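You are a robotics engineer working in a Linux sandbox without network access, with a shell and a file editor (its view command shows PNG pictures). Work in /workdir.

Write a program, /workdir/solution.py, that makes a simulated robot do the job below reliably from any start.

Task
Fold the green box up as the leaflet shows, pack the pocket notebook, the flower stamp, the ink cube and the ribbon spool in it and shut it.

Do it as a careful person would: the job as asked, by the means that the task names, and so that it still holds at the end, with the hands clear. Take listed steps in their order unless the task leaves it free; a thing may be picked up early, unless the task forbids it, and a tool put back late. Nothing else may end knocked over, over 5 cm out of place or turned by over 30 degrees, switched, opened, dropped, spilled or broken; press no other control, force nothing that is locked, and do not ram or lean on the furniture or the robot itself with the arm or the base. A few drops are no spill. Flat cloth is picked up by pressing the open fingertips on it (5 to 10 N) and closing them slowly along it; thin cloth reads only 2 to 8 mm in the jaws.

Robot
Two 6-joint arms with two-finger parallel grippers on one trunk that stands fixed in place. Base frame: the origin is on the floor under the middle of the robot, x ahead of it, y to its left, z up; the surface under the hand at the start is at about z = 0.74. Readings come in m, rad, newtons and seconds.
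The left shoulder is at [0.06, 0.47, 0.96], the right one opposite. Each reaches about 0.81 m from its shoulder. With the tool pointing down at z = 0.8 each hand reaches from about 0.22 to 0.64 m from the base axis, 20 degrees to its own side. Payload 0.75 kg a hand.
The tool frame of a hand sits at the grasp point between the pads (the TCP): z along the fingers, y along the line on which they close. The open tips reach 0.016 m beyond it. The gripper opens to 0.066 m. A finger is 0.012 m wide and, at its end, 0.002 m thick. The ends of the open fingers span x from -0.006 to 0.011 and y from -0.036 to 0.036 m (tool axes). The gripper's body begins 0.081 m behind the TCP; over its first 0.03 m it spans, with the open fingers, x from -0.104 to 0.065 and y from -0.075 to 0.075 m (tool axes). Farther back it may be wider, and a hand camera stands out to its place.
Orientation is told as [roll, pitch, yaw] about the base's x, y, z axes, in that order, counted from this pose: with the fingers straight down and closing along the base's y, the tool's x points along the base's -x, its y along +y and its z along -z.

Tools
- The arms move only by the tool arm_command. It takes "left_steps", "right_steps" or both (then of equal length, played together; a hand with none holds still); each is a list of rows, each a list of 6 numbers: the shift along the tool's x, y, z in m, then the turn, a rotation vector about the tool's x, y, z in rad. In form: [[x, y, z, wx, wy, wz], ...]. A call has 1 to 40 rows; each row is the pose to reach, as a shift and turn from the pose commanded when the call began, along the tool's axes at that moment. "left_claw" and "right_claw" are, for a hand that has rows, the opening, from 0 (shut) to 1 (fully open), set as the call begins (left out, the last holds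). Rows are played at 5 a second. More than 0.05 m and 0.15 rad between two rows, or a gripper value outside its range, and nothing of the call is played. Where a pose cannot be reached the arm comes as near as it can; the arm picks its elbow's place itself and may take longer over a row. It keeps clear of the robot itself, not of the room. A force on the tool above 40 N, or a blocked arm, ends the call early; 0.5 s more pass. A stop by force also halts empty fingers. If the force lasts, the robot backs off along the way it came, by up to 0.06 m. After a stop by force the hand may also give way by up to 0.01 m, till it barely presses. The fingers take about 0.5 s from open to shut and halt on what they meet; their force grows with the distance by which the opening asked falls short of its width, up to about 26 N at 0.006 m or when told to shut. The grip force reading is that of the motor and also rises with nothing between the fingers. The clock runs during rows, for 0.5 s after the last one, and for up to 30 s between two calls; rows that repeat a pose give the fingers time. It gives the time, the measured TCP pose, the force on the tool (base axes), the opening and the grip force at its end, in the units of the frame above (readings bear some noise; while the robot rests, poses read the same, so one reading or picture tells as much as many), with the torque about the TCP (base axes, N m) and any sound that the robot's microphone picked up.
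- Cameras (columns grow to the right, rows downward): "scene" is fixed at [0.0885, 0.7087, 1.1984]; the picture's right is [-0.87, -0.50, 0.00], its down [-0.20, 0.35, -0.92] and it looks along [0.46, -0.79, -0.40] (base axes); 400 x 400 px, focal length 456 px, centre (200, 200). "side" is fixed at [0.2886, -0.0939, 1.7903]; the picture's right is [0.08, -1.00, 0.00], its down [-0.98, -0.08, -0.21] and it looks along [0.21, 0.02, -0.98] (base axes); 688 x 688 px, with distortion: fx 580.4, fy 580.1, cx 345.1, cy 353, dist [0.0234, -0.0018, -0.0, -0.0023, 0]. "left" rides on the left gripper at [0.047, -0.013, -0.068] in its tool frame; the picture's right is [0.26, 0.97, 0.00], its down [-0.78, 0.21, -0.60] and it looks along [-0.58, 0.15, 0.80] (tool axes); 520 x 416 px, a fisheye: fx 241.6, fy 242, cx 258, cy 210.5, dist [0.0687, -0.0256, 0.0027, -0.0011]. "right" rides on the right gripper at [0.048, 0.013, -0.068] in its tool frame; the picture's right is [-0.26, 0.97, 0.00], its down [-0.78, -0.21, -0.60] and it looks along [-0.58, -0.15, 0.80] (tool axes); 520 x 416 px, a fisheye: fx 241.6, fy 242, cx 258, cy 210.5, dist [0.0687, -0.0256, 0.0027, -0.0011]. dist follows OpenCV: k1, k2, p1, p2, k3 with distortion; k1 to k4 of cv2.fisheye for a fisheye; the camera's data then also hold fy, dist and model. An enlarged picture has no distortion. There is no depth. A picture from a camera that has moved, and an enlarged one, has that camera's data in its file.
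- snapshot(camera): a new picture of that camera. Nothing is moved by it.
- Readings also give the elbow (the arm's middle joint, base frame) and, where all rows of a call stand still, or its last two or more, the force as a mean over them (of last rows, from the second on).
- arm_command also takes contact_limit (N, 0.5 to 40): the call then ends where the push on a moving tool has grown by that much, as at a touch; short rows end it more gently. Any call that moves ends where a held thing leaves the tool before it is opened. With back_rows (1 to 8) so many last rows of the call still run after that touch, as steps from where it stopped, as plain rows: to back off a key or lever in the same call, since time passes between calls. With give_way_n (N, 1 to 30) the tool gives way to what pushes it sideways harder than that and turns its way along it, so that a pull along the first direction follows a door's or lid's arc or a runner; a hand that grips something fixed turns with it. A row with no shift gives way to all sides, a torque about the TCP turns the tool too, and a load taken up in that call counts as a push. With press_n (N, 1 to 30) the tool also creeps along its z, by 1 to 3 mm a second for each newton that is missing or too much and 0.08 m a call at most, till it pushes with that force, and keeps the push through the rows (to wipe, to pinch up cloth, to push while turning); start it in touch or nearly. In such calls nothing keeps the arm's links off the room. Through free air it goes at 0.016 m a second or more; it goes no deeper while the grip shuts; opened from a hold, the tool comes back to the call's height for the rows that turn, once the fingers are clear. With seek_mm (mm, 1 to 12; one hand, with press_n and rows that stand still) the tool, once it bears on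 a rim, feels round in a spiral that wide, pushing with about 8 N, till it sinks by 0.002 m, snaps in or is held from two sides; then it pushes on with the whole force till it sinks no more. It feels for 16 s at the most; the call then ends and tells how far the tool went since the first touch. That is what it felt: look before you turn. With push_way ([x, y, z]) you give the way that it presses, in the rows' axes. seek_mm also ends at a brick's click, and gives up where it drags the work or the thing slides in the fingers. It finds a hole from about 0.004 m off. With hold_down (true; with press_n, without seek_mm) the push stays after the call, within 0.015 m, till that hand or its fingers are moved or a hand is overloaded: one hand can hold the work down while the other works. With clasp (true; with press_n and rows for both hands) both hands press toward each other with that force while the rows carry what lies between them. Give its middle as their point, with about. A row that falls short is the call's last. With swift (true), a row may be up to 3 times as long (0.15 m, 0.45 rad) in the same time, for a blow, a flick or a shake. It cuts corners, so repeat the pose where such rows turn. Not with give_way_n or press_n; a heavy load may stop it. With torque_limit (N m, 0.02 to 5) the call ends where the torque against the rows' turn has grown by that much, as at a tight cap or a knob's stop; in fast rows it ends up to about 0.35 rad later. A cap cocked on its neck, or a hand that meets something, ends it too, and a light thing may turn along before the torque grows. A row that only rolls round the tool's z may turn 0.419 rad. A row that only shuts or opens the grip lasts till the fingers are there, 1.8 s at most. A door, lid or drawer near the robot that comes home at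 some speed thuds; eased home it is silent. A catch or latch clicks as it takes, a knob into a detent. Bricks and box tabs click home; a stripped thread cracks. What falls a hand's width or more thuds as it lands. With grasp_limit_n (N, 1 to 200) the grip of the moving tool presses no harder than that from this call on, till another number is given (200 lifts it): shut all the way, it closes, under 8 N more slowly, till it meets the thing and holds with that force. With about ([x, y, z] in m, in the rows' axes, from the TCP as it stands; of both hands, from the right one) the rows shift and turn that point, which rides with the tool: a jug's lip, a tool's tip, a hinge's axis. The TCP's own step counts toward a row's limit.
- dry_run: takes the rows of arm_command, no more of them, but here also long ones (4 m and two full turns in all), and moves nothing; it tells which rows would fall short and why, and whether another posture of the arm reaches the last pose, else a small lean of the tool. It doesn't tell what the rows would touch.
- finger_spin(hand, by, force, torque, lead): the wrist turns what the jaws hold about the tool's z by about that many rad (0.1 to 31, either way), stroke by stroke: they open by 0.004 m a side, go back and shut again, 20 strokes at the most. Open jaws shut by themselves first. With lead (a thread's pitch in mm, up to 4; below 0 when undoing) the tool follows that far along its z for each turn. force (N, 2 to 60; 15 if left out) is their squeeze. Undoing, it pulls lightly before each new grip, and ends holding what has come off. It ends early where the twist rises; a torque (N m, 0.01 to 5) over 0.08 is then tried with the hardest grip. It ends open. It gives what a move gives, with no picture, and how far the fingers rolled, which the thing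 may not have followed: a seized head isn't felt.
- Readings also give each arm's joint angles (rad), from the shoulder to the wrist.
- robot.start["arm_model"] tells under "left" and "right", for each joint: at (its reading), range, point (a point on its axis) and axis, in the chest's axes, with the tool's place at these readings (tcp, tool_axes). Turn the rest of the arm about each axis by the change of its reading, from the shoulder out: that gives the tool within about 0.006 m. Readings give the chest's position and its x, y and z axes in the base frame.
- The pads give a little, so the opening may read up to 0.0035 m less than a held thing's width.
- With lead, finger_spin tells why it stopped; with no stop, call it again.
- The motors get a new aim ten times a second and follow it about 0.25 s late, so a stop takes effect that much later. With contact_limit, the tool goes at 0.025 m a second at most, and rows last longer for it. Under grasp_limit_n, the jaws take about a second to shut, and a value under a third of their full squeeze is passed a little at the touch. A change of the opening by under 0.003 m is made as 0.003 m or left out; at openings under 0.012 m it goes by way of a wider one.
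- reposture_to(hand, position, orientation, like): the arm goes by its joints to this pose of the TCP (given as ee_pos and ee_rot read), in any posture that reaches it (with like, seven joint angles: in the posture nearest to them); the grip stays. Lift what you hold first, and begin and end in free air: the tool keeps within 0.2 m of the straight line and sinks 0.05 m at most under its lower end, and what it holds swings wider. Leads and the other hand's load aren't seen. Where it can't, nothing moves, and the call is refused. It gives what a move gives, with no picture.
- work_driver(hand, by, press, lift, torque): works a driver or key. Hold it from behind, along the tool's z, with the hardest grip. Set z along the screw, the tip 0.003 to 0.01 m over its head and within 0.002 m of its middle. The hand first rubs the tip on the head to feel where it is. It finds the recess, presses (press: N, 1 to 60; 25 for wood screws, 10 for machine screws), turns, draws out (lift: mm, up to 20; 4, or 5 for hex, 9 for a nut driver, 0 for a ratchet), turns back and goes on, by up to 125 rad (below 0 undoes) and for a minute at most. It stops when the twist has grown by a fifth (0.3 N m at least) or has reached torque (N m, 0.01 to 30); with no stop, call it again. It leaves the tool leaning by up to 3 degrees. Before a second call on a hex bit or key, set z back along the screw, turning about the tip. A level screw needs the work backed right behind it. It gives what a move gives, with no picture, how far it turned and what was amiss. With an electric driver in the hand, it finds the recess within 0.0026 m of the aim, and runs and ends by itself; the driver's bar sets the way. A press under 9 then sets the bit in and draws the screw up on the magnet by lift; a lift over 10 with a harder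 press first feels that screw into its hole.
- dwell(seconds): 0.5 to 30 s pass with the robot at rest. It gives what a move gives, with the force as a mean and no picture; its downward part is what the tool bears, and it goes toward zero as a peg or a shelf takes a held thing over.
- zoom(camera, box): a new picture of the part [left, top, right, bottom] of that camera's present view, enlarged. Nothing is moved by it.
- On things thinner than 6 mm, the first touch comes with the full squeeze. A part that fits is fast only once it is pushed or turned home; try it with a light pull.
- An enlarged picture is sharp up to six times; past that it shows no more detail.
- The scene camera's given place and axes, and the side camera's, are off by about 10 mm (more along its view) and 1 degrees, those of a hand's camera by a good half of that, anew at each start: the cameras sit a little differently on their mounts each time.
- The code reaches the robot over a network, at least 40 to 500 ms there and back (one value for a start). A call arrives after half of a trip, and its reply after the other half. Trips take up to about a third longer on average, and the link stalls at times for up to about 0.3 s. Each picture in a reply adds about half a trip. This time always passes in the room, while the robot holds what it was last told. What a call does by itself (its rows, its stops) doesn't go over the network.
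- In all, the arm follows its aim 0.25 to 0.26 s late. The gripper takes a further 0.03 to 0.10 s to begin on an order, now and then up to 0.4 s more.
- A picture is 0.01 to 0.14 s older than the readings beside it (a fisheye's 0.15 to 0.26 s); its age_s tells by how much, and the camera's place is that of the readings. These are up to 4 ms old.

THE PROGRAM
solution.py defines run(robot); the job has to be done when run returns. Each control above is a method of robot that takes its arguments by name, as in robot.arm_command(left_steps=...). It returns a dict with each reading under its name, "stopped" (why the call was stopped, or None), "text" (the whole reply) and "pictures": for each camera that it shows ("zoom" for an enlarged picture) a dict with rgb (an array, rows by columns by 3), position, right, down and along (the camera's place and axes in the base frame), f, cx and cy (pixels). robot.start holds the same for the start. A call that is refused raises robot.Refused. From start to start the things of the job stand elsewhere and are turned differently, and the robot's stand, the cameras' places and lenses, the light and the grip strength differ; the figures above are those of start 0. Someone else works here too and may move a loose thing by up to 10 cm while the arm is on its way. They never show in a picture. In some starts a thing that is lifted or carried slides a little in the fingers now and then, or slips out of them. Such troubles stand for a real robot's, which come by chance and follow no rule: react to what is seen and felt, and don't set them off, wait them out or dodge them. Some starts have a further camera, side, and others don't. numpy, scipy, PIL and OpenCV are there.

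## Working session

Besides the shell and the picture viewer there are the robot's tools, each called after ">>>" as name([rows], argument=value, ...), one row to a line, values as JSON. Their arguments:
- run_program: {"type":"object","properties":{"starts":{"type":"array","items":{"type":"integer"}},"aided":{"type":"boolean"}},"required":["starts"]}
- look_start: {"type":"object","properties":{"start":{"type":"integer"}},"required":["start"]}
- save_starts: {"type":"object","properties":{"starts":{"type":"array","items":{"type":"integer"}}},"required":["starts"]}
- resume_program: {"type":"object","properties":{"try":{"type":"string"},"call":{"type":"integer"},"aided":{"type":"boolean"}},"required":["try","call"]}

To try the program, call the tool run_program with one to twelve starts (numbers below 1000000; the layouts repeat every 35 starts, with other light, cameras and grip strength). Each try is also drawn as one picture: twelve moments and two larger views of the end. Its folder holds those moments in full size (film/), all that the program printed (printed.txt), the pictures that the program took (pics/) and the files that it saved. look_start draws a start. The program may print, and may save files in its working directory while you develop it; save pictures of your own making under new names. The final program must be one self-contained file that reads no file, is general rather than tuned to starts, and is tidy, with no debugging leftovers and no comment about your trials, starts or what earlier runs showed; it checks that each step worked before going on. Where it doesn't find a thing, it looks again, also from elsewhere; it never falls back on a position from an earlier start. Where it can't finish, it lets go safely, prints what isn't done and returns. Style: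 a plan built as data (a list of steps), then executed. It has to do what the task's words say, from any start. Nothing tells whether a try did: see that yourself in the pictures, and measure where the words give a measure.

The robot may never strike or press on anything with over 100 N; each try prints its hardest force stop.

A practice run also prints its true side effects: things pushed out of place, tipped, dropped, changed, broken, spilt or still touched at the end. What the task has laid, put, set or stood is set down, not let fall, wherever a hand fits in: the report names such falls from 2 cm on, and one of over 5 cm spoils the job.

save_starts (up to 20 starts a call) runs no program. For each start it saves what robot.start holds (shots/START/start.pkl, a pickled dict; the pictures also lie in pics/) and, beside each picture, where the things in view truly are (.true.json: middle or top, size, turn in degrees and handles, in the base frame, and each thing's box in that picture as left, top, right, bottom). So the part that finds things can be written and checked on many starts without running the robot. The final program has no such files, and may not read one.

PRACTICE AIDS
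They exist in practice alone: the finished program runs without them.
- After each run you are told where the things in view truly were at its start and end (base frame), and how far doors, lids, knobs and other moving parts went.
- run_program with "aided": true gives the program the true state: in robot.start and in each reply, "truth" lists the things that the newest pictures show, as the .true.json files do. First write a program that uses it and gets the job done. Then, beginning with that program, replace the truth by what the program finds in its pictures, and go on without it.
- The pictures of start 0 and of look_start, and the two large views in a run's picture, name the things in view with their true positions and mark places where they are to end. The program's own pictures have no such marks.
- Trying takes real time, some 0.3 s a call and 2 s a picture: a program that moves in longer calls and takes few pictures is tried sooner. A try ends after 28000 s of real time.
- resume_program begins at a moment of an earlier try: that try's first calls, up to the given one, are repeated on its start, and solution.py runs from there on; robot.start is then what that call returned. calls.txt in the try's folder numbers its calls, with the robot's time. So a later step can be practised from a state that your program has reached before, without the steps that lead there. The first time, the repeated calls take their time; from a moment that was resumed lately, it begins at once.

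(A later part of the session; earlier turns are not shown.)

```bash
cd /workdir; cat src/a_core.py src/b_box.py
```

```text
"""Folds the mailer box as its leaflet shows, packs the four things and shuts the lid.

Lengths are in mm and angles in degrees, except joint angles (rad) and what goes to the robot.
"""
import copy
import itertools
import re
from collections import namedtuple
from contextlib import suppress

import cv2
import numpy as np
from numpy.lib.stride_tricks import sliding_window_view
from scipy.linalg import block_diag
from scipy.ndimage import gaussian_filter1d, map_coordinates
from scipy.spatial.transform import Rotation


class Trouble(Exception):
    """A step did not do what it should."""


# ---------------------------------------------------------------- geometry

X, Y, Z = np.eye(3)


def sin(angle):
    return np.sin(np.radians(angle))


def cos(angle):
    return np.cos(np.radians(angle))


def unit(v):
    return v / (np.linalg.norm(v, axis=-1, keepdims=True) + 1e-12)


def pose(place, axes=np.eye(3)):
    T = np.zeros(np.shape(place)[:-1] + (4, 4))
    T[..., :3, :3], T[..., :3, 3], T[..., 3, 3] = axes, place, 1
    return T


def shift(x, y, z):
    return pose(np.array([x, y, z], float))


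def about(axis, rad):
    """Rotation matrices about the x, y or z axis (0, 1, 2)."""
    i, j = (axis + 1) % 3, (axis + 2) % 3
    R = np.zeros(np.shape(rad) + (3, 3))
    R[..., axis, axis] = 1
    R[..., i, i] = R[..., j, j] = np.cos(rad)
    R[..., j, i] = np.sin(rad)
    R[..., i, j] = -R[..., j, i]
    return R


def turn(axis, angle):
    return pose(np.zeros(3), about(axis, np.radians(angle)))


def nudge(x):
    """The pose of a shift and a rotation vector."""
    return pose(x[:3], Rotation.from_rotvec(x[3:]).as_matrix())


def apart(A, B):
    """The shift and rotation vector that lead from A to B, in A's axes."""
    D = inverse(A) @ B
    return np.r_[D[:3, 3], Rotation.from_matrix(D[:3, :3]).as_rotvec()]


def inverse(T):
    return pose(-T[:3, :3].T @ T[:3, 3], T[:3, :3].T)


def carry(T, points):
    return np.asarray(points, float) @ T[:3, :3].T + T[:3, 3]


def raised(T, height):
    return shift(0, 0, height) @ T


def heading(T):
    return np.degrees(np.arctan2(T[1, 0], T[0, 0]))


def wrap(angle, period=360):
    return (angle + period / 2) % period - period / 2


def parts(A, B, step, swing):
    d = apart(A, B)
    return max(1, int(np.ceil(max(np.linalg.norm(d[:3]) / step, np.degrees(np.linalg.norm(d[3:])) / swing))))


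def line(A, B, count):
    d = apart(A, B)
    return [A @ nudge(d * (i + 1) / count) for i in range(count)]


# ---------------------------------------------------------------- arms

DOWN = np.diag([-1.0, 1, -1, 1])
TIP = np.array([3.5, 0, 16])
OPEN = 66.0
UPPER, BEND, FOREARM, WRIST = np.hypot(60, 300), np.arctan2(60, 300), 300.0, 199.7
LOW = np.array([-3.054, -1.815, 0.035, -3.054, -1.8326, -3.054])
HIGH = np.array([3.054, 1.2217, 3.1067, 3.054, 2.199, 3.054])
LINK_MASS = np.array([0.79, 0.32, 0.41, 0.12, 0.6])
SOFT = np.array([8, 4, 4, 23, 9, 20]) * 1e-3
SAG = np.array([0, 2.7, 1.3, 23, 9, 20]) * 1e-3
STICK = np.array([1.2, 1.0, 7, 2.7, 3.3, 2.2]) * 1e-3
STICK_LOADED = np.array([0, 1.7, 0, 0, 0, 0]) * 1e-3
FINGER_BALLS = np.array([(0, 2, -5, 5), (-1, 6, -21, 10), (-3, 10, -38, 16), (-3, 14, -58, 22), (-3, 15, -82, 24)])
BODY_BALLS = np.array([(9, y, -110, 27) for y in (-58, -30, 0, 30, 58)]
                      + [(-3, 0, -134, 36), (-3, 0, -176, 32), (-3, 0, -216, 42), (-88, 0, -108, 33),
                         (-58, 0, -126, 26), (57, 13, -92, 18), (39, 13, -104, 14)])
FINGERS = 2 * len(FINGER_BALLS)


def tool_reading(reply, name):
    axes = Rotation.from_euler("xyz", reply[name + "_ee_rot"]).as_matrix()
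    return pose(1000 * np.array(reply[name + "_ee_pos"]), axes) @ DOWN


def camera_pose(picture):
    axes = np.stack([picture[name] for name in ("right", "down", "along")], 1)
    return pose(1000 * np.array(picture["position"]), Rotation.from_matrix(axes).as_matrix())


class Hand:
    """One arm. Its poses are those of the point between the fingertips' ends."""

    def __init__(self, name, reply):
        self.name = name
        self.sign = 1 if name == "right" else -1
        self.shoulder = np.array([60.0, -470 * self.sign, 960])
        self.offsets, self.base, self.tip = np.zeros(6), np.eye(4), pose(TIP)
        self.load = None
        self.take(reply)
        self.mount = self.given_mount = inverse(self.reading) @ camera_pose(reply["pictures"][name])
        self.reset(self.read, self.reading)

    def take(self, reply):
        self.reading = tool_reading(reply, self.name)
        self.read = self.solve_as_read(self.reading)
        self.width = 1000 * reply[self.name + "_width"]
        self.squeeze = reply[self.name + "_gripper_force"]
        self.force = np.array(reply[self.name + "_force"])

    def reset(self, goal, sent):
        self.goal, self.sent = goal, sent
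        self.way, self.trim, self.push = np.zeros(6), np.zeros(6), np.zeros(3)

    def links(self, q):
        swing = about(2, self.sign * q[..., 0])
        fore = swing @ about(1, q[..., 1] + q[..., 2])
        roll = fore @ about(2, self.sign * q[..., 3])
        tool = roll @ about(1, q[..., 4]) @ about(2, self.sign * q[..., 5])
        elbow = self.shoulder + UPPER * (swing @ about(1, q[..., 1] + BEND))[..., 2]
        return swing, fore, roll, tool, elbow, elbow + FOREARM * fore[..., 2]

    def as_read(self, q):
        *_, tool, _, wrist = self.links(q)
        return pose(wrist + WRIST * tool[..., 2], tool)

    def solve_as_read(self, T):
        d = T[..., :3, 3] - WRIST * T[..., :3, 2] - self.shoulder
        c = np.clip(((d * d).sum(-1) - UPPER ** 2 - FOREARM ** 2) / (2 * UPPER * FOREARM), -1, 1)
        elbow, swing = np.arccos(c), np.arctan2(d[..., 1], d[..., 0])
        up = (np.arctan2(np.hypot(d[..., 0], d[..., 1]), d[..., 2])
              - np.arctan2(FOREARM * np.sin(elbow), UPPER + FOREARM * c))
        M = np.swapaxes(about(2, swing) @ about(1, up + elbow), -1, -2) @ T[..., :3, :3]
        return np.stack([self.sign * swing, up - BEND, elbow + BEND,
                         self.sign * np.arctan2(M[..., 1, 2], M[..., 0, 2]), np.arccos(np.clip(M[..., 2, 2], -1, 1)),
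                         self.sign * np.arctan2(M[..., 2, 1], -M[..., 2, 0])], -1)

    def at(self, q=None):
        return self.base @ self.as_read((self.read if q is None else q) + self.offsets) @ self.tip

    def camera(self, q):
        return self.base @ self.as_read(q + self.offsets) @ self.mount

    def solve(self, T):
        return self.solve_as_read(inverse(self.base) @ T @ inverse(self.tip)) - self.offsets

    @staticmethod
    def margin(q):
        """How far the postures along a path keep from limits, a stretched elbow and a straight wrist."""
        room = np.minimum(np.minimum(q - LOW, HIGH - q).min(-1), np.minimum(q[..., 4] - 0.2, 0.7 * (q[..., 2] - 0.5)))
        jumps = np.abs(np.diff(q, axis=-2)).max(axis=(-1, -2), initial=0) > 2.5
        return np.where(jumps, -1, room.min(-1))

    def mechanics(self, q):
        """The joint torques of the arm's weight (N m) and the fingertip's motion per joint (m/rad)."""
        swing, fore, roll, tool, elbow, wrist = self.links(q)
        axes = np.array([self.sign * Z, swing[:, 1], swing[:, 1], self.sign * fore[:, 2], roll[:, 1],
                         self.sign * tool[:, 2]])
        pivots = np.array([self.shoulder, self.shoulder, elbow, wrist, wrist, wrist])
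        masses = np.array([0.32 * self.shoulder + 0.68 * elbow, 0.65 * elbow + 0.35 * wrist,
                           0.15 * elbow + 0.85 * wrist, wrist + tool @ [0, 0, 46], wrist + tool @ [-25, 0, 100]])
        levers = (np.cross(masses - pivots[:, None], -Z) * axes[:, None]).sum(-1) / 1000
        weight = (9.81 * LINK_MASS * levers * (np.arange(1, 6) >= np.arange(6)[:, None])).sum(1)
        return weight, np.cross(axes, wrist + (WRIST + TIP[2]) * tool[:, 2] - pivots) / 1000

    def bearing(self, q):
        """The command under which the arm's weight leaves it at q."""
        return self.as_read(q - SAG * self.mechanics(q)[0])

    def aim(self, q, push):
        """The command that brings the soft joints to q, against weight and friction, pushing with push."""
        weight, motion = self.mechanics(q)
        self.way, self.goal = np.clip(self.way + (q - self.goal) / 0.003, -1, 1), q
        friction = (STICK + STICK_LOADED * np.abs(weight - motion @ push)) * self.way
        return self.as_read(q - SAG * weight + friction + self.trim + SOFT * (motion @ push))

    def balls(self, q, width):
        """Spheres that enclose the fingers, the gripper and the forearm: centres and radii."""
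        own = np.concatenate([FINGER_BALLS * [1, side, 1, 1] + [0, side * width / 2, 0, 0] for side in (-1, 1)]
                             + [BODY_BALLS * [1, self.sign, 1, 1]])
        T = self.at(q)
        *_, elbow, wrist = self.links(q + self.offsets)
        share = np.linspace(0.17, 1, 6)[:, None]
        centres = [own[:, :3] @ np.swapaxes(T[..., :3, :3], -1, -2) + T[..., None, :3, 3],
                   wrist[..., None, :] * (1 - share) + elbow[..., None, :] * share]
        return np.concatenate(centres, -2), np.r_[own[:, 3], [45] * 6]


class Rig:
    """Moves the two arms."""

    def __init__(self, robot):
        self.robot, self.clicks = robot, 0
        self.hands = self.left, self.right = [Hand(name, robot.start) for name in ("left", "right")]

    def other(self, hand):
        return self.left if hand is self.right else self.right

    def call(self, control, **arguments):
        try:
            reply = getattr(self.robot, control)(**arguments)
        except self.robot.Refused as refusal:
            raise Trouble(f"{control} was refused: {refusal}")
        self.clicks += sum(row.count("click") for row in reply["text"].splitlines() if row.startswith("heard"))
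        if "left_ee_pos" in reply:
            for hand in self.hands:
                hand.take(reply)
        return reply

    def wait(self, seconds):
        self.call("dwell", seconds=seconds)

    def anchor(self, hand, q=None):
        """Gives the arm an absolute command, from which later rows are counted."""
        q = hand.goal if q is None else q
        T = hand.bearing(q)
        self.call("reposture_to", hand=hand.name, position=(T[:3, 3] / 1000).tolist(),
                  orientation=Rotation.from_matrix((T @ DOWN)[:3, :3]).as_euler("xyz").tolist())
        hand.reset(q, T)

    def play(self, postures, pushes=None, widths=None, **options):
        """Plays equally long lists of postures; a new push sets in over the first three."""
        first = {hand: hand.push for hand in postures}
        for hand, push in (pushes or {}).items():
            hand.push = np.array(push, float)
        for hand, width in (widths or {}).items():
            options[hand.name + "_claw"] = float(np.clip(width / OPEN, 0, 1))
        count = len(next(iter(postures.values())))
        shares = np.minimum(1, np.arange(1, count + 1) / min(count, 3))
        rows = [{hand: hand.aim(postures[hand][i], first[hand] + share * (hand.push - first[hand])) for hand in postures}
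                for i, share in enumerate(shares)]
        for _ in range(count + 4):
            rows = self.send(self.subdivide(rows), options)
            if not rows:
                return
        raise Trouble("the arm keeps stopping")

    @staticmethod
    def subdivide(rows):
        fine = [{hand: hand.sent for hand in rows[0]}]
        for row in rows:
            pieces = max(parts(fine[-1][hand], T, 48, 8.4) for hand, T in row.items())
            fine += [dict(zip(row, poses)) for poses in zip(*[line(fine[-1][hand], T, pieces) for hand, T in row.items()])]
        return fine[1:]

    def send(self, rows, options):
        """Plays as many rows as one call takes and returns those still to play."""
        steps = {hand.name + "_steps": [(apart(hand.sent, row[hand]) / [1e3, 1e3, 1e3, 1, 1, 1]).tolist()
                                        for row in rows[:40]] for hand in rows[0]}
        stopped = self.call("arm_command", **steps, **options)["stopped"]
        if not stopped:
            for hand, T in rows[:40][-1].items():
                hand.sent = T
            return rows[40:]
        held, row = {hand: hand.sent for hand in self.hands}, re.search(r"row (\d+)", stopped)
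        for hand in self.hands:
            hand.sent = hand.bearing(hand.read)
        if row and "left the tool" in stopped and not any(hand.load for hand in self.hands):
            return [{**held, **poses} for poses in rows[min(int(row[1]), len(rows)) - 1:]]
        for hand in self.hands:
            hand.reset(hand.read, hand.sent)
        raise Trouble("the arm " + re.split(r";| \(the", stopped)[0])

    def move_both(self, paths, pushes=None, widths=None, step=12, swing=4, hold=0, **options):
        """Takes each hand along straight lines through its poses, at step mm and swing degrees a row."""
        postures = {hand: [] for hand in paths}
        last = {hand: hand.at(hand.goal) for hand in paths}
        for poses in zip(*paths.values()):
            count = max(parts(last[hand], T, step, swing) for hand, T in zip(paths, poses))
            for hand, T in zip(paths, poses):
                postures[hand] += list(hand.solve(np.array(line(last[hand], T, count))))
                last[hand] = T
        for hand in paths:
            postures[hand] += postures[hand][-1:] * hold
            if hand.margin(np.array([hand.goal] + postures[hand])[1:]) < -0.06:
                raise Trouble(f"the {hand.name} arm cannot follow its path")
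        self.play(postures, pushes, widths, **options)

    def move(self, hand, *poses, push=None, width=None, **options):
        self.move_both({hand: poses}, None if push is None else {hand: push},
                       None if width is None else {hand: width}, **options)

    def stay(self, hand, rows, **options):
        self.move(hand, hand.at(hand.goal), hold=rows - 1, **options)

    def keep_still(self, hand):
        """Takes away the lead against friction, under which a waiting arm would creep on."""
        hand.way, hand.trim = np.zeros(6), np.zeros(6)
        self.stay(hand, 1)

    @staticmethod
    def gripping(hand, low, high):
        return low < hand.width < high

    @staticmethod
    def miss(hand, along=None):
        """How far the fingertips are from their goal: in all, or only along a direction."""
        off = (hand.at(hand.goal) - hand.at())[:3, 3]
        return off if along is None else (off @ along) * along

    def correct(self, hand, gain=0.7, along=None):
        """Learns from the readings how much the next commands must lead; returns the miss in mm."""
        off = self.miss(hand, along)
        miss = hand.solve(pose(off - self.miss(hand)) @ hand.at(hand.goal)) - hand.read
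        hand.way = np.where(np.abs(miss) > 0.002, np.sign(miss), hand.way)
        hand.trim = np.clip(hand.trim + gain * miss * (np.abs(miss) > 0.001), -2 * SOFT - 0.03, 2 * SOFT + 0.03)
        return np.linalg.norm(off)

    def settle(self, hand, tries=3, within=1.2, along=None):
        for _ in range(tries):
            if np.linalg.norm(self.miss(hand, along)) < within:
                break
            self.correct(hand, 0.7, along)
            self.stay(hand, 2)

    def ease(self, hand, *poses, **options):
        """A move that takes all push off the hand."""
        hand.trim = np.zeros(6)
        self.move(hand, *poses, push=np.zeros(3), **options)


# ---------------------------------------------------------------- the box

CARD = 3.0
Panel = namedtuple("Panel", "parent hinge outward outline")
Block = namedtuple("Block", "name frame low high")


def symmetric(*half):
    return [*half, *[(-x, y) for x, y in reversed(half)]]


def both_sides(name, parent, hinge, outward, outline):
    """A panel on the right of the blank and its mirror image on the left."""
    mirror = np.array([-1, 1])
    return {name.format("right"): Panel(parent.format("right"), hinge, outward, np.array(outline)),
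            name.format("left"): Panel(parent.format("left"), hinge * mirror, outward * mirror,
                                       np.array(outline)[::-1] * mirror)}


def across(name, parent, y, *half):
    return {name: Panel(parent, (0, y), (0, np.sign(y)), np.array(symmetric(*half)))}


# Outlines and creases as they lie in the flat blank: origin in the middle of the base, y toward the lid.
PANELS = {
    "base": Panel(None, (0, 0), (0, 1), np.array(symmetric((86.5, -81.6), (86.5, 81.6)))),
    **both_sides("{} side", "base", (86.5, 0), (1, 0), [(86.5, -78.3), (133.5, -78.3), (133.5, 78.3), (86.5, 78.3)]),
    **both_sides("{} front ear", "{} side", (110.8, -78.3), (0, -1),
                 [(89.8, -137.8), (121.3, -137.8), (131.8, -118), (131.8, -78.3), (89.8, -78.3)]),
    **both_sides("{} back ear", "{} side", (110.8, 78.3), (0, 1),
                 [(89.8, 78.3), (131.8, 78.3), (131.8, 113), (121.3, 132.5), (89.8, 132.5)]),
    **across("front wall", "base", -81.6, (88, -128.6), (88, -81.6)),
    **across("wall top", "front wall", -128.6, (83.5, -135.2), (83.5, -128.6)),
    **across("inner wall", "wall top", -135.2, (30, -180), (32, -182.8), (63, -182.8), (65, -180), (80.7, -180),
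             (83.5, -135.2)),
    **across("back wall", "base", 81.6, (86.5, 81.6), (86.5, 128.6)),
    **across("lid", "back wall", 128.6, (82.1, 128.6), (82.1, 281.7)),
    **both_sides("{} lid wing", "lid", (82.1, 205), (1, 0),
                 [(82.1, 135), (89.5, 136.7), (97.3, 141.5), (105.4, 150.2), (113.5, 163), (121.3, 178),
                  (121.3, 260), (82.1, 275.3)]),
    **across("lid flap", "lid", 281.7, (77, 281.7), (65.7, 320.5)),
}
FRONT_WALLS, LID = ["front wall", "wall top", "inner wall"], ["back wall", "lid"]
CREASED = [name for name in PANELS if name != "base"]
# A crease's frame has x along the crease, y out along the unfolded panel and z out of the inner face.
CREASE = {name: pose(np.r_[p.hinge, 0], np.stack([np.cross([*p.outward, 0], Z), [*p.outward, 0], Z], 1))
          for name, p in PANELS.items()}
OUTLINE = {name: carry(inverse(CREASE[name]), np.c_[p.outline, np.zeros(len(p.outline))]) for name, p in PANELS.items()}
LENGTH = {name: outline[:, 1].max() for name, outline in OUTLINE.items()}
BREADTH = {name: np.ptp(outline[:, 0]) for name, outline in OUTLINE.items()}


def full_height(name, spots, margin=12):
    """Those of the spots along a crease at which its panel has its whole length."""
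    edge = OUTLINE[name][OUTLINE[name][:, 1] > LENGTH[name] - 1, 0]
    return [spot for spot in spots if edge.min() + margin <= spot <= edge.max() - margin]


class Box:
    """Where the box stands and how far each crease is folded."""

    def __init__(self, place):
        self.place = place
        self.angle = dict.fromkeys(PANELS, 0.0)

    def folded(self, angles):
        box = Box(self.place)
        box.angle = {**self.angle, **angles}
        return box

    def pressed(self):
        """The box as it is when a finger holds its lid down on the table."""
        return self.folded({"back wall": 0, "lid": 0})

    def moved(self, place):
        box = Box(place)
        box.angle = dict(self.angle)
        return box

    def side(self):
        """1 if the lid lies to the robot's left, -1 if to its right."""
        return 1 if self.place[1, 1] > 0 else -1

    def crease(self, name):
        parent = PANELS[name].parent
        return self.place if parent is None else self.panel(parent) @ inverse(CREASE[parent]) @ CREASE[name]

    def panel(self, name):
        return self.crease(name) @ turn(0, self.angle[name])

    def blocks(self):
        return [Block(name, self.panel(name), outline.min(0) - Z * CARD / 2, outline.max(0) + Z * CARD / 2)
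                for name, outline in OUTLINE.items()]
```

```bash
cd /workdir; cat src/d_plan.py src/e_watch.py
```

```text
# ---------------------------------------------------------------- choosing postures and paths

PLATFORM = Block("platform", np.eye(4), np.array([-500, -700, 0]), np.array([180, 700, 835]))
LEANS = (-25, -15, -8, 0, 8, 15, 25)
Choice = namedtuple("Choice", "score hand options postures")


def finger_shape():
    back = np.repeat(np.arange(0, 60, 1.0), 8)
    across_share, outer = np.resize(np.linspace(0, 1, 4), len(back)), np.resize([0] * 4 + [1] * 4, len(back))
    return np.stack([(1 - across_share) * (-4.75 - 0.35 * back) + across_share * (4.8 + 0.215 * back),
                     np.where(outer, 2.7 + 0.398 * back, 0.095 * back), -back], 1)


FINGER = finger_shape()
SHUT_FINGERS = np.r_[FINGER, FINGER * [1, -1, 1]]


def jaws(crease, along, lean, flip):
    """Poses whose jaws close across a crease: the inner fingertip out from and above it, the hand rolled inward."""
    def at(out, up, roll=0, width=0):
        return (crease @ shift(along, out, up) @ turn(0, roll) @ turn(1, lean)
                @ shift(-4.8 * np.sign(lean), width / 2, 0) @ turn(0, 180) @ turn(2, 180 * flip))
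    return at


def leaning(hand, place, lean, spin, bearing=0):
    """A downward pose at place whose fingers point away from the shoulder by lean."""
    d = place - hand.shoulder
    return pose(place) @ turn(2, np.degrees(np.arctan2(d[1], d[0])) + bearing) @ turn(1, -lean) @ DOWN @ turn(2, spin)


def touching(panel, name, along, out, axes, face=-1):
    """The pose in which shut fingers just touch a panel's outer face (or its inner one: face 1)."""
    T = pose(carry(panel, [along, out, 0]), axes[:3, :3])
    points = carry(inverse(panel) @ T, SHUT_FINGERS)
    over = (np.abs(points[:, 0]) < BREADTH[name] / 2) & (points[:, 1] < LENGTH[name])
    return pose(face * panel[:3, 2] * ((-face * points[over, 2]).max() + CARD / 2)) @ T


def block_gap(block, centres, radii):
    local = carry(inverse(block.frame), centres)
    return (np.linalg.norm(local - np.clip(local, block.low, block.high), axis=-1) - radii).min(-1)


def ball_gap(a, b):
    (pa, ra), (pb, rb) = a, b
    square = (pa * pa).sum(-1)[..., None] + (pb * pb).sum(-1)[..., None, :] - 2 * pa @ np.swapaxes(pb, -1, -2)
    return (np.sqrt(np.maximum(square, 0)) - ra[:, None] - rb).min(axis=(-1, -2))


class Planner(Rig):
    """Keeps the arms off the room, the work and each other."""

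    def __init__(self, robot):
        super().__init__(robot)
        self.table, self.box, self.leaflet, self.things = None, None, None, {}
        self.worst, self.ignored = 1.0, set()

    def obstacles(self, boxes=None):
        boxes = filter(None, [self.box]) if boxes is None else boxes
        return [PLATFORM, *filter(None, [self.leaflet]), *[block for box in boxes for block in box.blocks()],
                *[thing_block(name, place) for name, place in self.things.items() if name not in self.ignored]]

    def clearance(self, hand, q, width, touch=None, boxes=None, other=True):
        """The free room round the hand in each posture. The fingers may touch the table and what touch names."""
        centres, radii = hand.balls(q, width)
        fingers, body = (centres[..., :FINGERS, :], radii[:FINGERS]), (centres[..., FINGERS:, :], radii[FINGERS:])
        low = (centres, radii) if touch is None else body
        room = (low[0][..., 2] - low[1]).min(-1) - TABLE
        for block in self.obstacles(boxes):
            room = np.minimum(room, block_gap(block, *body) + 8 * (block.name in PANELS))
            if touch is None:
                room = np.minimum(room, block_gap(block, *fingers))
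            elif block.name not in touch:
                room = np.minimum(room, 2 * block_gap(block, *fingers) + 4 + 12 * (block.name in PANELS))
        if other:
            second = self.other(hand)
            room = np.minimum(room, ball_gap((centres, radii), second.balls(second.goal, second.width)))
        return room

    def choices(self, hands, path, width, touch, cost=None, boxes=None, stages=None, other=True, room=20, **options):
        """Rates path(hand, **options) for every mix of the options; the best comes first.

        All poses of the path are held against the boxes, or each against its own of the stages.
        """
        mixes = [dict(zip(options, values)) for values in itertools.product(*options.values())]
        found = []
        for hand in hands if mixes else ():
            q = hand.solve(np.array([path(hand, **mix) for mix in mixes]))
            margin = hand.margin(q)
            fit = np.flatnonzero(margin > 0)
            if not len(fit):
                continue
            if stages:
                rooms = np.min([self.clearance(hand, q[fit, k], width, touch, [box], other)
                                for k, box in enumerate(stages)], 0)
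            else:
                rooms = self.clearance(hand, q[fit], width, touch, boxes, other).min(-1)
            found += [Choice(min(margin[i] / 0.2, free / room, 1) - (cost(**mixes[i]) if cost else 0),
                             hand, mixes[i], q[i]) for i, free in zip(fit, rooms) if free > 0]
        if not found:
            raise Trouble("no posture reaches the work")
        return sorted(found, key=lambda choice: -choice.score)

    def choose(self, choices):
        self.worst = min(self.worst, choices[0].score)
        return choices[0]

    def route(self, hand, q, width):
        """A path by the joints to posture q, lifted as far as it has to be."""
        lift = np.array([0, -1, 0, 0, 1, 0])

        def above(posture, height):
            steps = posture + np.arange(0, 0.9, 0.02)[:, None] * lift
            steps = np.clip(steps, LOW + 0.03, HIGH - 0.03)
            return steps[np.argmin(np.abs(hand.at(steps)[:, 2, 3] - height))]

        def rows(*stops):
            return np.concatenate([np.linspace(a, b, int(np.abs((b - a) * [1.2, 1.2, 1, 1, 1, 0.7]).max() / 0.08) + 2)[1:]
                                   for a, b in zip(stops, stops[1:])])

        routes = [rows(hand.goal, q)]
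        for between, height in itertools.product(([], [self.rest(hand)]), (90, 130, 180, 240, 300)):
            routes.append(rows(hand.goal, *[above(p, TABLE + height) for p in (hand.goal, *between, q)], q))
        ends = self.clearance(hand, np.array([hand.goal, q]), width)
        lacks = []
        for postures in routes:
            gone = [np.linalg.norm(hand.at(postures)[:, :3, 3] - hand.at(end)[:3, 3], axis=1) for end in (hand.goal, q)]
            wanted = np.minimum(25, np.minimum(ends[0] + 0.15 * gone[0], ends[1] + 0.15 * gone[1]) - 2)
            room = self.clearance(hand, postures, width)
            lacks.append((wanted - room).max() if (room > np.minimum(3, wanted - 3)).all() else np.inf)
            if lacks[-1] <= 0:
                break
        if min(lacks) == np.inf:
            raise Trouble(f"no free way for the {hand.name} hand")
        return list(routes[np.argmin(lacks)])

    def travel(self, hand, T, width=None):
        q = hand.solve(T) if np.ndim(T) == 2 else T
        hand.trim = np.zeros(6)
        self.play({hand: self.route(hand, q, max(hand.width, width or 0))}, {hand: np.zeros(3)},
                  None if width is None else {hand: width})

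    @staticmethod
    def rest(hand):
        return np.array([-0.25, -0.25, 1.6, 0, 1.5, 0])

    def park(self, *hands):
        for hand in hands or self.hands:
            if np.abs(hand.goal - self.rest(hand)).max() > 0.02:
                self.travel(hand, self.rest(hand))
                self.anchor(hand)


# ---------------------------------------------------------------- looking

CHAINS = ({"back wall": range(0, 91, 15), "lid": (0, 15, 35, 55, 72, 90)},
          {"front wall": (0, 25, 50, 70, 90), "wall top": (0, 40, 77), "inner wall": (0, 30, 60, 80, 103)})


def gaze(hand, target, distance, lean, bearing=0, spin=0):
    """The pose from which the hand's camera has the target in the part of its picture that the fingers leave free."""
    sight = hand.mount[:3, 3] - TIP + distance * np.array([-sin(10), 0, cos(10)])
    return leaning(hand, target, lean, spin, bearing) @ pose(-sight)


def spread_out(choices, start, count):
    """So many postures that differ as much as they can, in a short round from start."""
    postures = np.array([choice.postures[0] for choice in choices])
    chosen = [postures[0]]
    while len(chosen) < min(count, len(postures)):
        gaps = np.linalg.norm((postures[:, None] - chosen) * [3, 3, 2, 1, 1.5, 0.5], axis=-1)
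        chosen.append(postures[gaps.min(1).argmax()])
    while chosen:
        start = chosen.pop(int(np.abs(np.array(chosen) - start).max(1).argmin()))
        yield start


class Watcher(Planner):
    """Finds out with the cameras where everything is."""

    def __init__(self, robot):
        super().__init__(robot)
        self.cameras = robot.start["pictures"]
        self.white, self.corrections, self.calibrated = {}, {}, False

    def correction(self, camera):
        """What leads from a camera's given pose to its true one."""
        if camera in self.corrections:
            return self.corrections[camera]
        hand = getattr(self, camera)
        return hand.camera(hand.read) @ inverse(hand.reading @ hand.given_mount)

    def picture(self, camera, points=None):
        """A new picture, enlarged on the points if there are any."""
        if points is None:
            return self.call("snapshot", camera=camera)["pictures"][camera]
        whole = self.cameras[camera]
        if camera in self.corrections:
            place = self.corrections[camera] @ camera_pose(whole)
        else:
            place = getattr(self, camera).camera(getattr(self, camera).read)
        size = np.array(whole["rgb"].shape[1::-1])
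        spots = np.clip(View(whole, place, np.ones(3)).project(points), 0, size)
        half = size / 2 * np.clip((np.ptp(spots, axis=0) / size).max() + 0.06, 0.25, 1)
        middle = np.clip((spots.min(0) + spots.max(0)) / 2, half, size - half)
        box = np.r_[middle - half, middle + half].round().astype(int).tolist()
        return self.call("zoom", camera=camera, box=box)["pictures"]["zoom"]

    def view(self, camera, points=None, picture=None):
        picture = picture or self.picture(camera, points)
        if self.white.get(camera) is None:
            self.white[camera] = table_colour(picture)
        white = np.array([1.13, 1.04, 0.83]) if self.white[camera] is None else self.white[camera]
        return View(picture, self.correction(camera) @ camera_pose(picture), white)

    def hand_view(self, hand):
        """A view from a hand, with the posture that its picture tells."""
        picture = self.picture(hand.name)
        return hand, hand.solve_as_read(camera_pose(picture) @ inverse(hand.given_mount)), self.view(hand.name, None, picture)

    def visit(self, hand, q):
        self.travel(hand, q, OPEN)
        self.wait(0.5)

    def lookout(self, hand, target, lean=25, distance=280):
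        """Takes a hand to where its camera has a good view of the target."""
        def path(hand, far, slant, bearing):
            return [gaze(hand, target, far, slant, bearing)]

        boxes = [self.box, self.box.folded({"back wall": 85, "lid": 5})][:1 + (self.box.angle["back wall"] > 20)]
        way = self.choices([hand], path, OPEN, None,
                           lambda far, slant, bearing: (far - distance) / 300 + abs(slant - lean) / 80 + abs(bearing) / 150,
                           boxes, room=45, far=distance + np.array([0, 50, 110]), slant=(0, 12, 25, 38, 50),
                           bearing=(-50, -25, 0, 25, 50))[0]
        self.visit(hand, way.postures[0])

    def find_blank(self, views):
        """Takes that guess at the blank's place whose edges the views bear out best."""
        guesses = [search([view], *blank_pattern(), shift(400, 0, TABLE + CARD / 2), (220, 380), 180, 10.0, 6.0)[0]
                   for view in views]
        counts = [sum(place_on_blank(copy.copy(view), Box(guess), 110, 12)[1] for view in views) for guess in guesses]
        if max(counts) < 220:
            raise Trouble("the flat box is not in view")
        self.box = Box(guesses[np.argmax(counts)])

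    def calibrate(self, shots):
        """Fits the arms to pictures of the flat blank; returns those that agree."""
        fingers = [see_fingers(hand, [view for owner, _, view in shots if owner is hand]) for hand in self.hands]
        for reach, swing in ((110, 12), (20, 0)):
            sightings, used = [], []
            for hand, q, view in shots:
                view.place = hand.camera(q)
                information, count = place_on_blank(view, self.box, reach, swing)
                if count > 60:
                    sightings.append((hand, q, inverse(self.box.place) @ view.place, whitening(information, (0.3, 0.001))))
                    used.append((hand, q, view))
            off = fit_arms(self.hands, self.box, sightings, fingers)
        for hand, q, view in shots:
            view.place = hand.camera(q)
        return [shot for shot, miss in zip(used, off) if miss < 2.5]

    def place_fixed_cameras(self):
        """Corrects the fixed cameras by the flat blank; those that show too little of it are left out."""
        corners, views = carry(self.box.place, blank_pattern(40)[0]), []
        for camera in list(self.corrections):
            view = self.view(camera, corners)
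            given = view.place
            _, count = place_on_blank(view, self.box, 110, 12)
            if count > 110:
                self.corrections[camera] = view.place @ inverse(given) @ self.corrections[camera]
                views.append(self.view(camera))
            else:
                del self.corrections[camera]
        return views

    def survey(self):
        """Finds the blank, the leaflet and the table, and learns how the arms and cameras truly lie."""
        self.calibrated, self.box = False, None
        self.corrections = {name: np.eye(4) for name in self.cameras if name not in ("left", "right")}
        for hand in self.hands:
            self.anchor(hand)
        for hand in self.hands:
            hand.offsets, hand.base, hand.mount = np.zeros(6), np.eye(4), hand.given_mount
            self.park(hand)
        fixed = [self.view(camera) for camera in self.corrections]
        for hand in self.hands:
            self.visit(hand, hand.solve(gaze(hand, np.array([390, -60 * hand.sign, TABLE]), 440, 10)))
        shots = [self.hand_view(hand) for hand in self.hands]
        self.find_blank(fixed + [view for *_, view in shots])
        self.calibrate(shots)
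        for view in fixed:
            place_on_blank(view, self.box, 110, 12)
        self.leaflet = find_leaflet(fixed + [view for *_, view in shots])
        if self.leaflet is None:
            raise Trouble("the leaflet is not in view")

        def path(hand, along, far, lean, bearing, spin):
            target = carry(self.box.place, [0, along, 0])
            return [gaze(hand, np.maximum(target, [300, -1e3, 0]), far, lean, bearing, spin)]

        for hand in self.hands:
            self.park(self.other(hand))
            ways = self.choices([hand], path, OPEN, None, room=70, along=(0, 130), far=(250, 330), lean=(0, 20, 40),
                                bearing=(-75, 0, 75), spin=range(0, 360, 45))
            for q in spread_out([way for way in ways if way.score > 0.8] or ways[:20], hand.goal, 9):
                self.visit(hand, q)
                shots.append(self.hand_view(hand))
        self.park()
        shots = self.calibrate(shots)
        if min(sum(owner is hand for owner, _, _ in shots) for hand in self.hands) < 7:
            raise Trouble("the pictures of the flat box do not agree")
        views = self.place_fixed_cameras() + [view for *_, view in shots]
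        self.leaflet, self.table = find_leaflet(views) or self.leaflet, find_table(views)
        self.note_things(views, THINGS)
        self.calibrated = True

    def note_things(self, views, names, area=AREA, gap=2.5):
        """Takes each thing's place from the view that shows it best; returns the names of those not seen."""
        missing = []
        for name in names:
            doubt, place = min((find_thing(view, name, self.table, area, gap) for view in views), key=lambda found: found[0])
            if doubt < 4.5:
                self.things[name] = place
            else:
                missing.append(name)
        return missing

    def seek(self, names):
        """Looks for things from one place after another till all are seen."""
        names = self.note_things([self.view(camera) for camera in self.corrections], names)
        spots = [self.things[name][:3, 3] for name in names if name in self.things] + [self.box.place[:3, 3]]
        for spot in spots + [np.array([x, y, TABLE]) for y in (330, -330, 0) for x in (360, 560)]:
            if not names:
                return
            hand = self.left if spot[1] > 0 else self.right
            self.park(self.other(hand))
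            self.lookout(hand, spot, 5, 320)
            names = self.note_things([self.view(hand.name)], names)
        if names:
            raise Trouble(f"the {names[0]} is nowhere to be seen")

    def box_views(self, hands):
        corners = np.concatenate([carry(self.box.panel(name), OUTLINE[name]) for name in PANELS])
        return [self.view(hand.name) for hand in hands] + [self.view(camera, corners) for camera in self.corrections]

    def look(self, names=(), hands=None):
        """Sees where the box is and how the named creases stand; the hands first go where they see them well."""
        hands = self.hands if hands is None else hands
        names = list(names)
        target = np.mean([carry(self.box.crease(name), [0, 0, 0]) for name in names or ["base"]], 0)
        for hand in sorted(hands, key=lambda hand: hand.at(hand.goal)[2, 3]):
            self.lookout(hand, 0.6 * target + 0.4 * carry(self.box.place, [0, 205 * any("lid" in n for n in names), 20]))
        views = self.box_views(hands)
        self.read_box(views, names)
        self.note_things(views, list(self.things))

    def read_box(self, views, names, reach=130):
        """Fits the box to the views; where it fits badly, also with the front and the lid in any other state."""
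        box = self.box.folded({})
        fitting, expected, unexplained = explain(views, box, names, reach)
        if unexplained or fitting < 0.55 * expected:
            other = self.box.folded({})
            fit = explain(views, other, [name for name in CREASED if name in names + FRONT_WALLS + LID], 130, CHAINS)
            if fit[0] - 0.3 * fit[1] > 1.1 * (fitting - 0.3 * expected) + 20:
                box, (fitting, expected, _) = other, fit
        if fitting < 0.35 * expected + 20:
            raise Trouble("the box does not look as it should")
        self.box = box

    def check_box(self, hand):
        """Makes sure, from where the hand is, that the box has not been moved."""
        views, box = self.box_views([hand]), copy.deepcopy(self.box)
        fitting, expected = sum(fit_box(views, box, {}, (2, 1.2, 0.7)).values())
        if fitting < 0.4 * expected - 10 or np.abs(apart(self.box.place, box.place) / np.repeat([5, 0.04], 3)).max() > 1:
            raise Trouble("the box has been moved")
```

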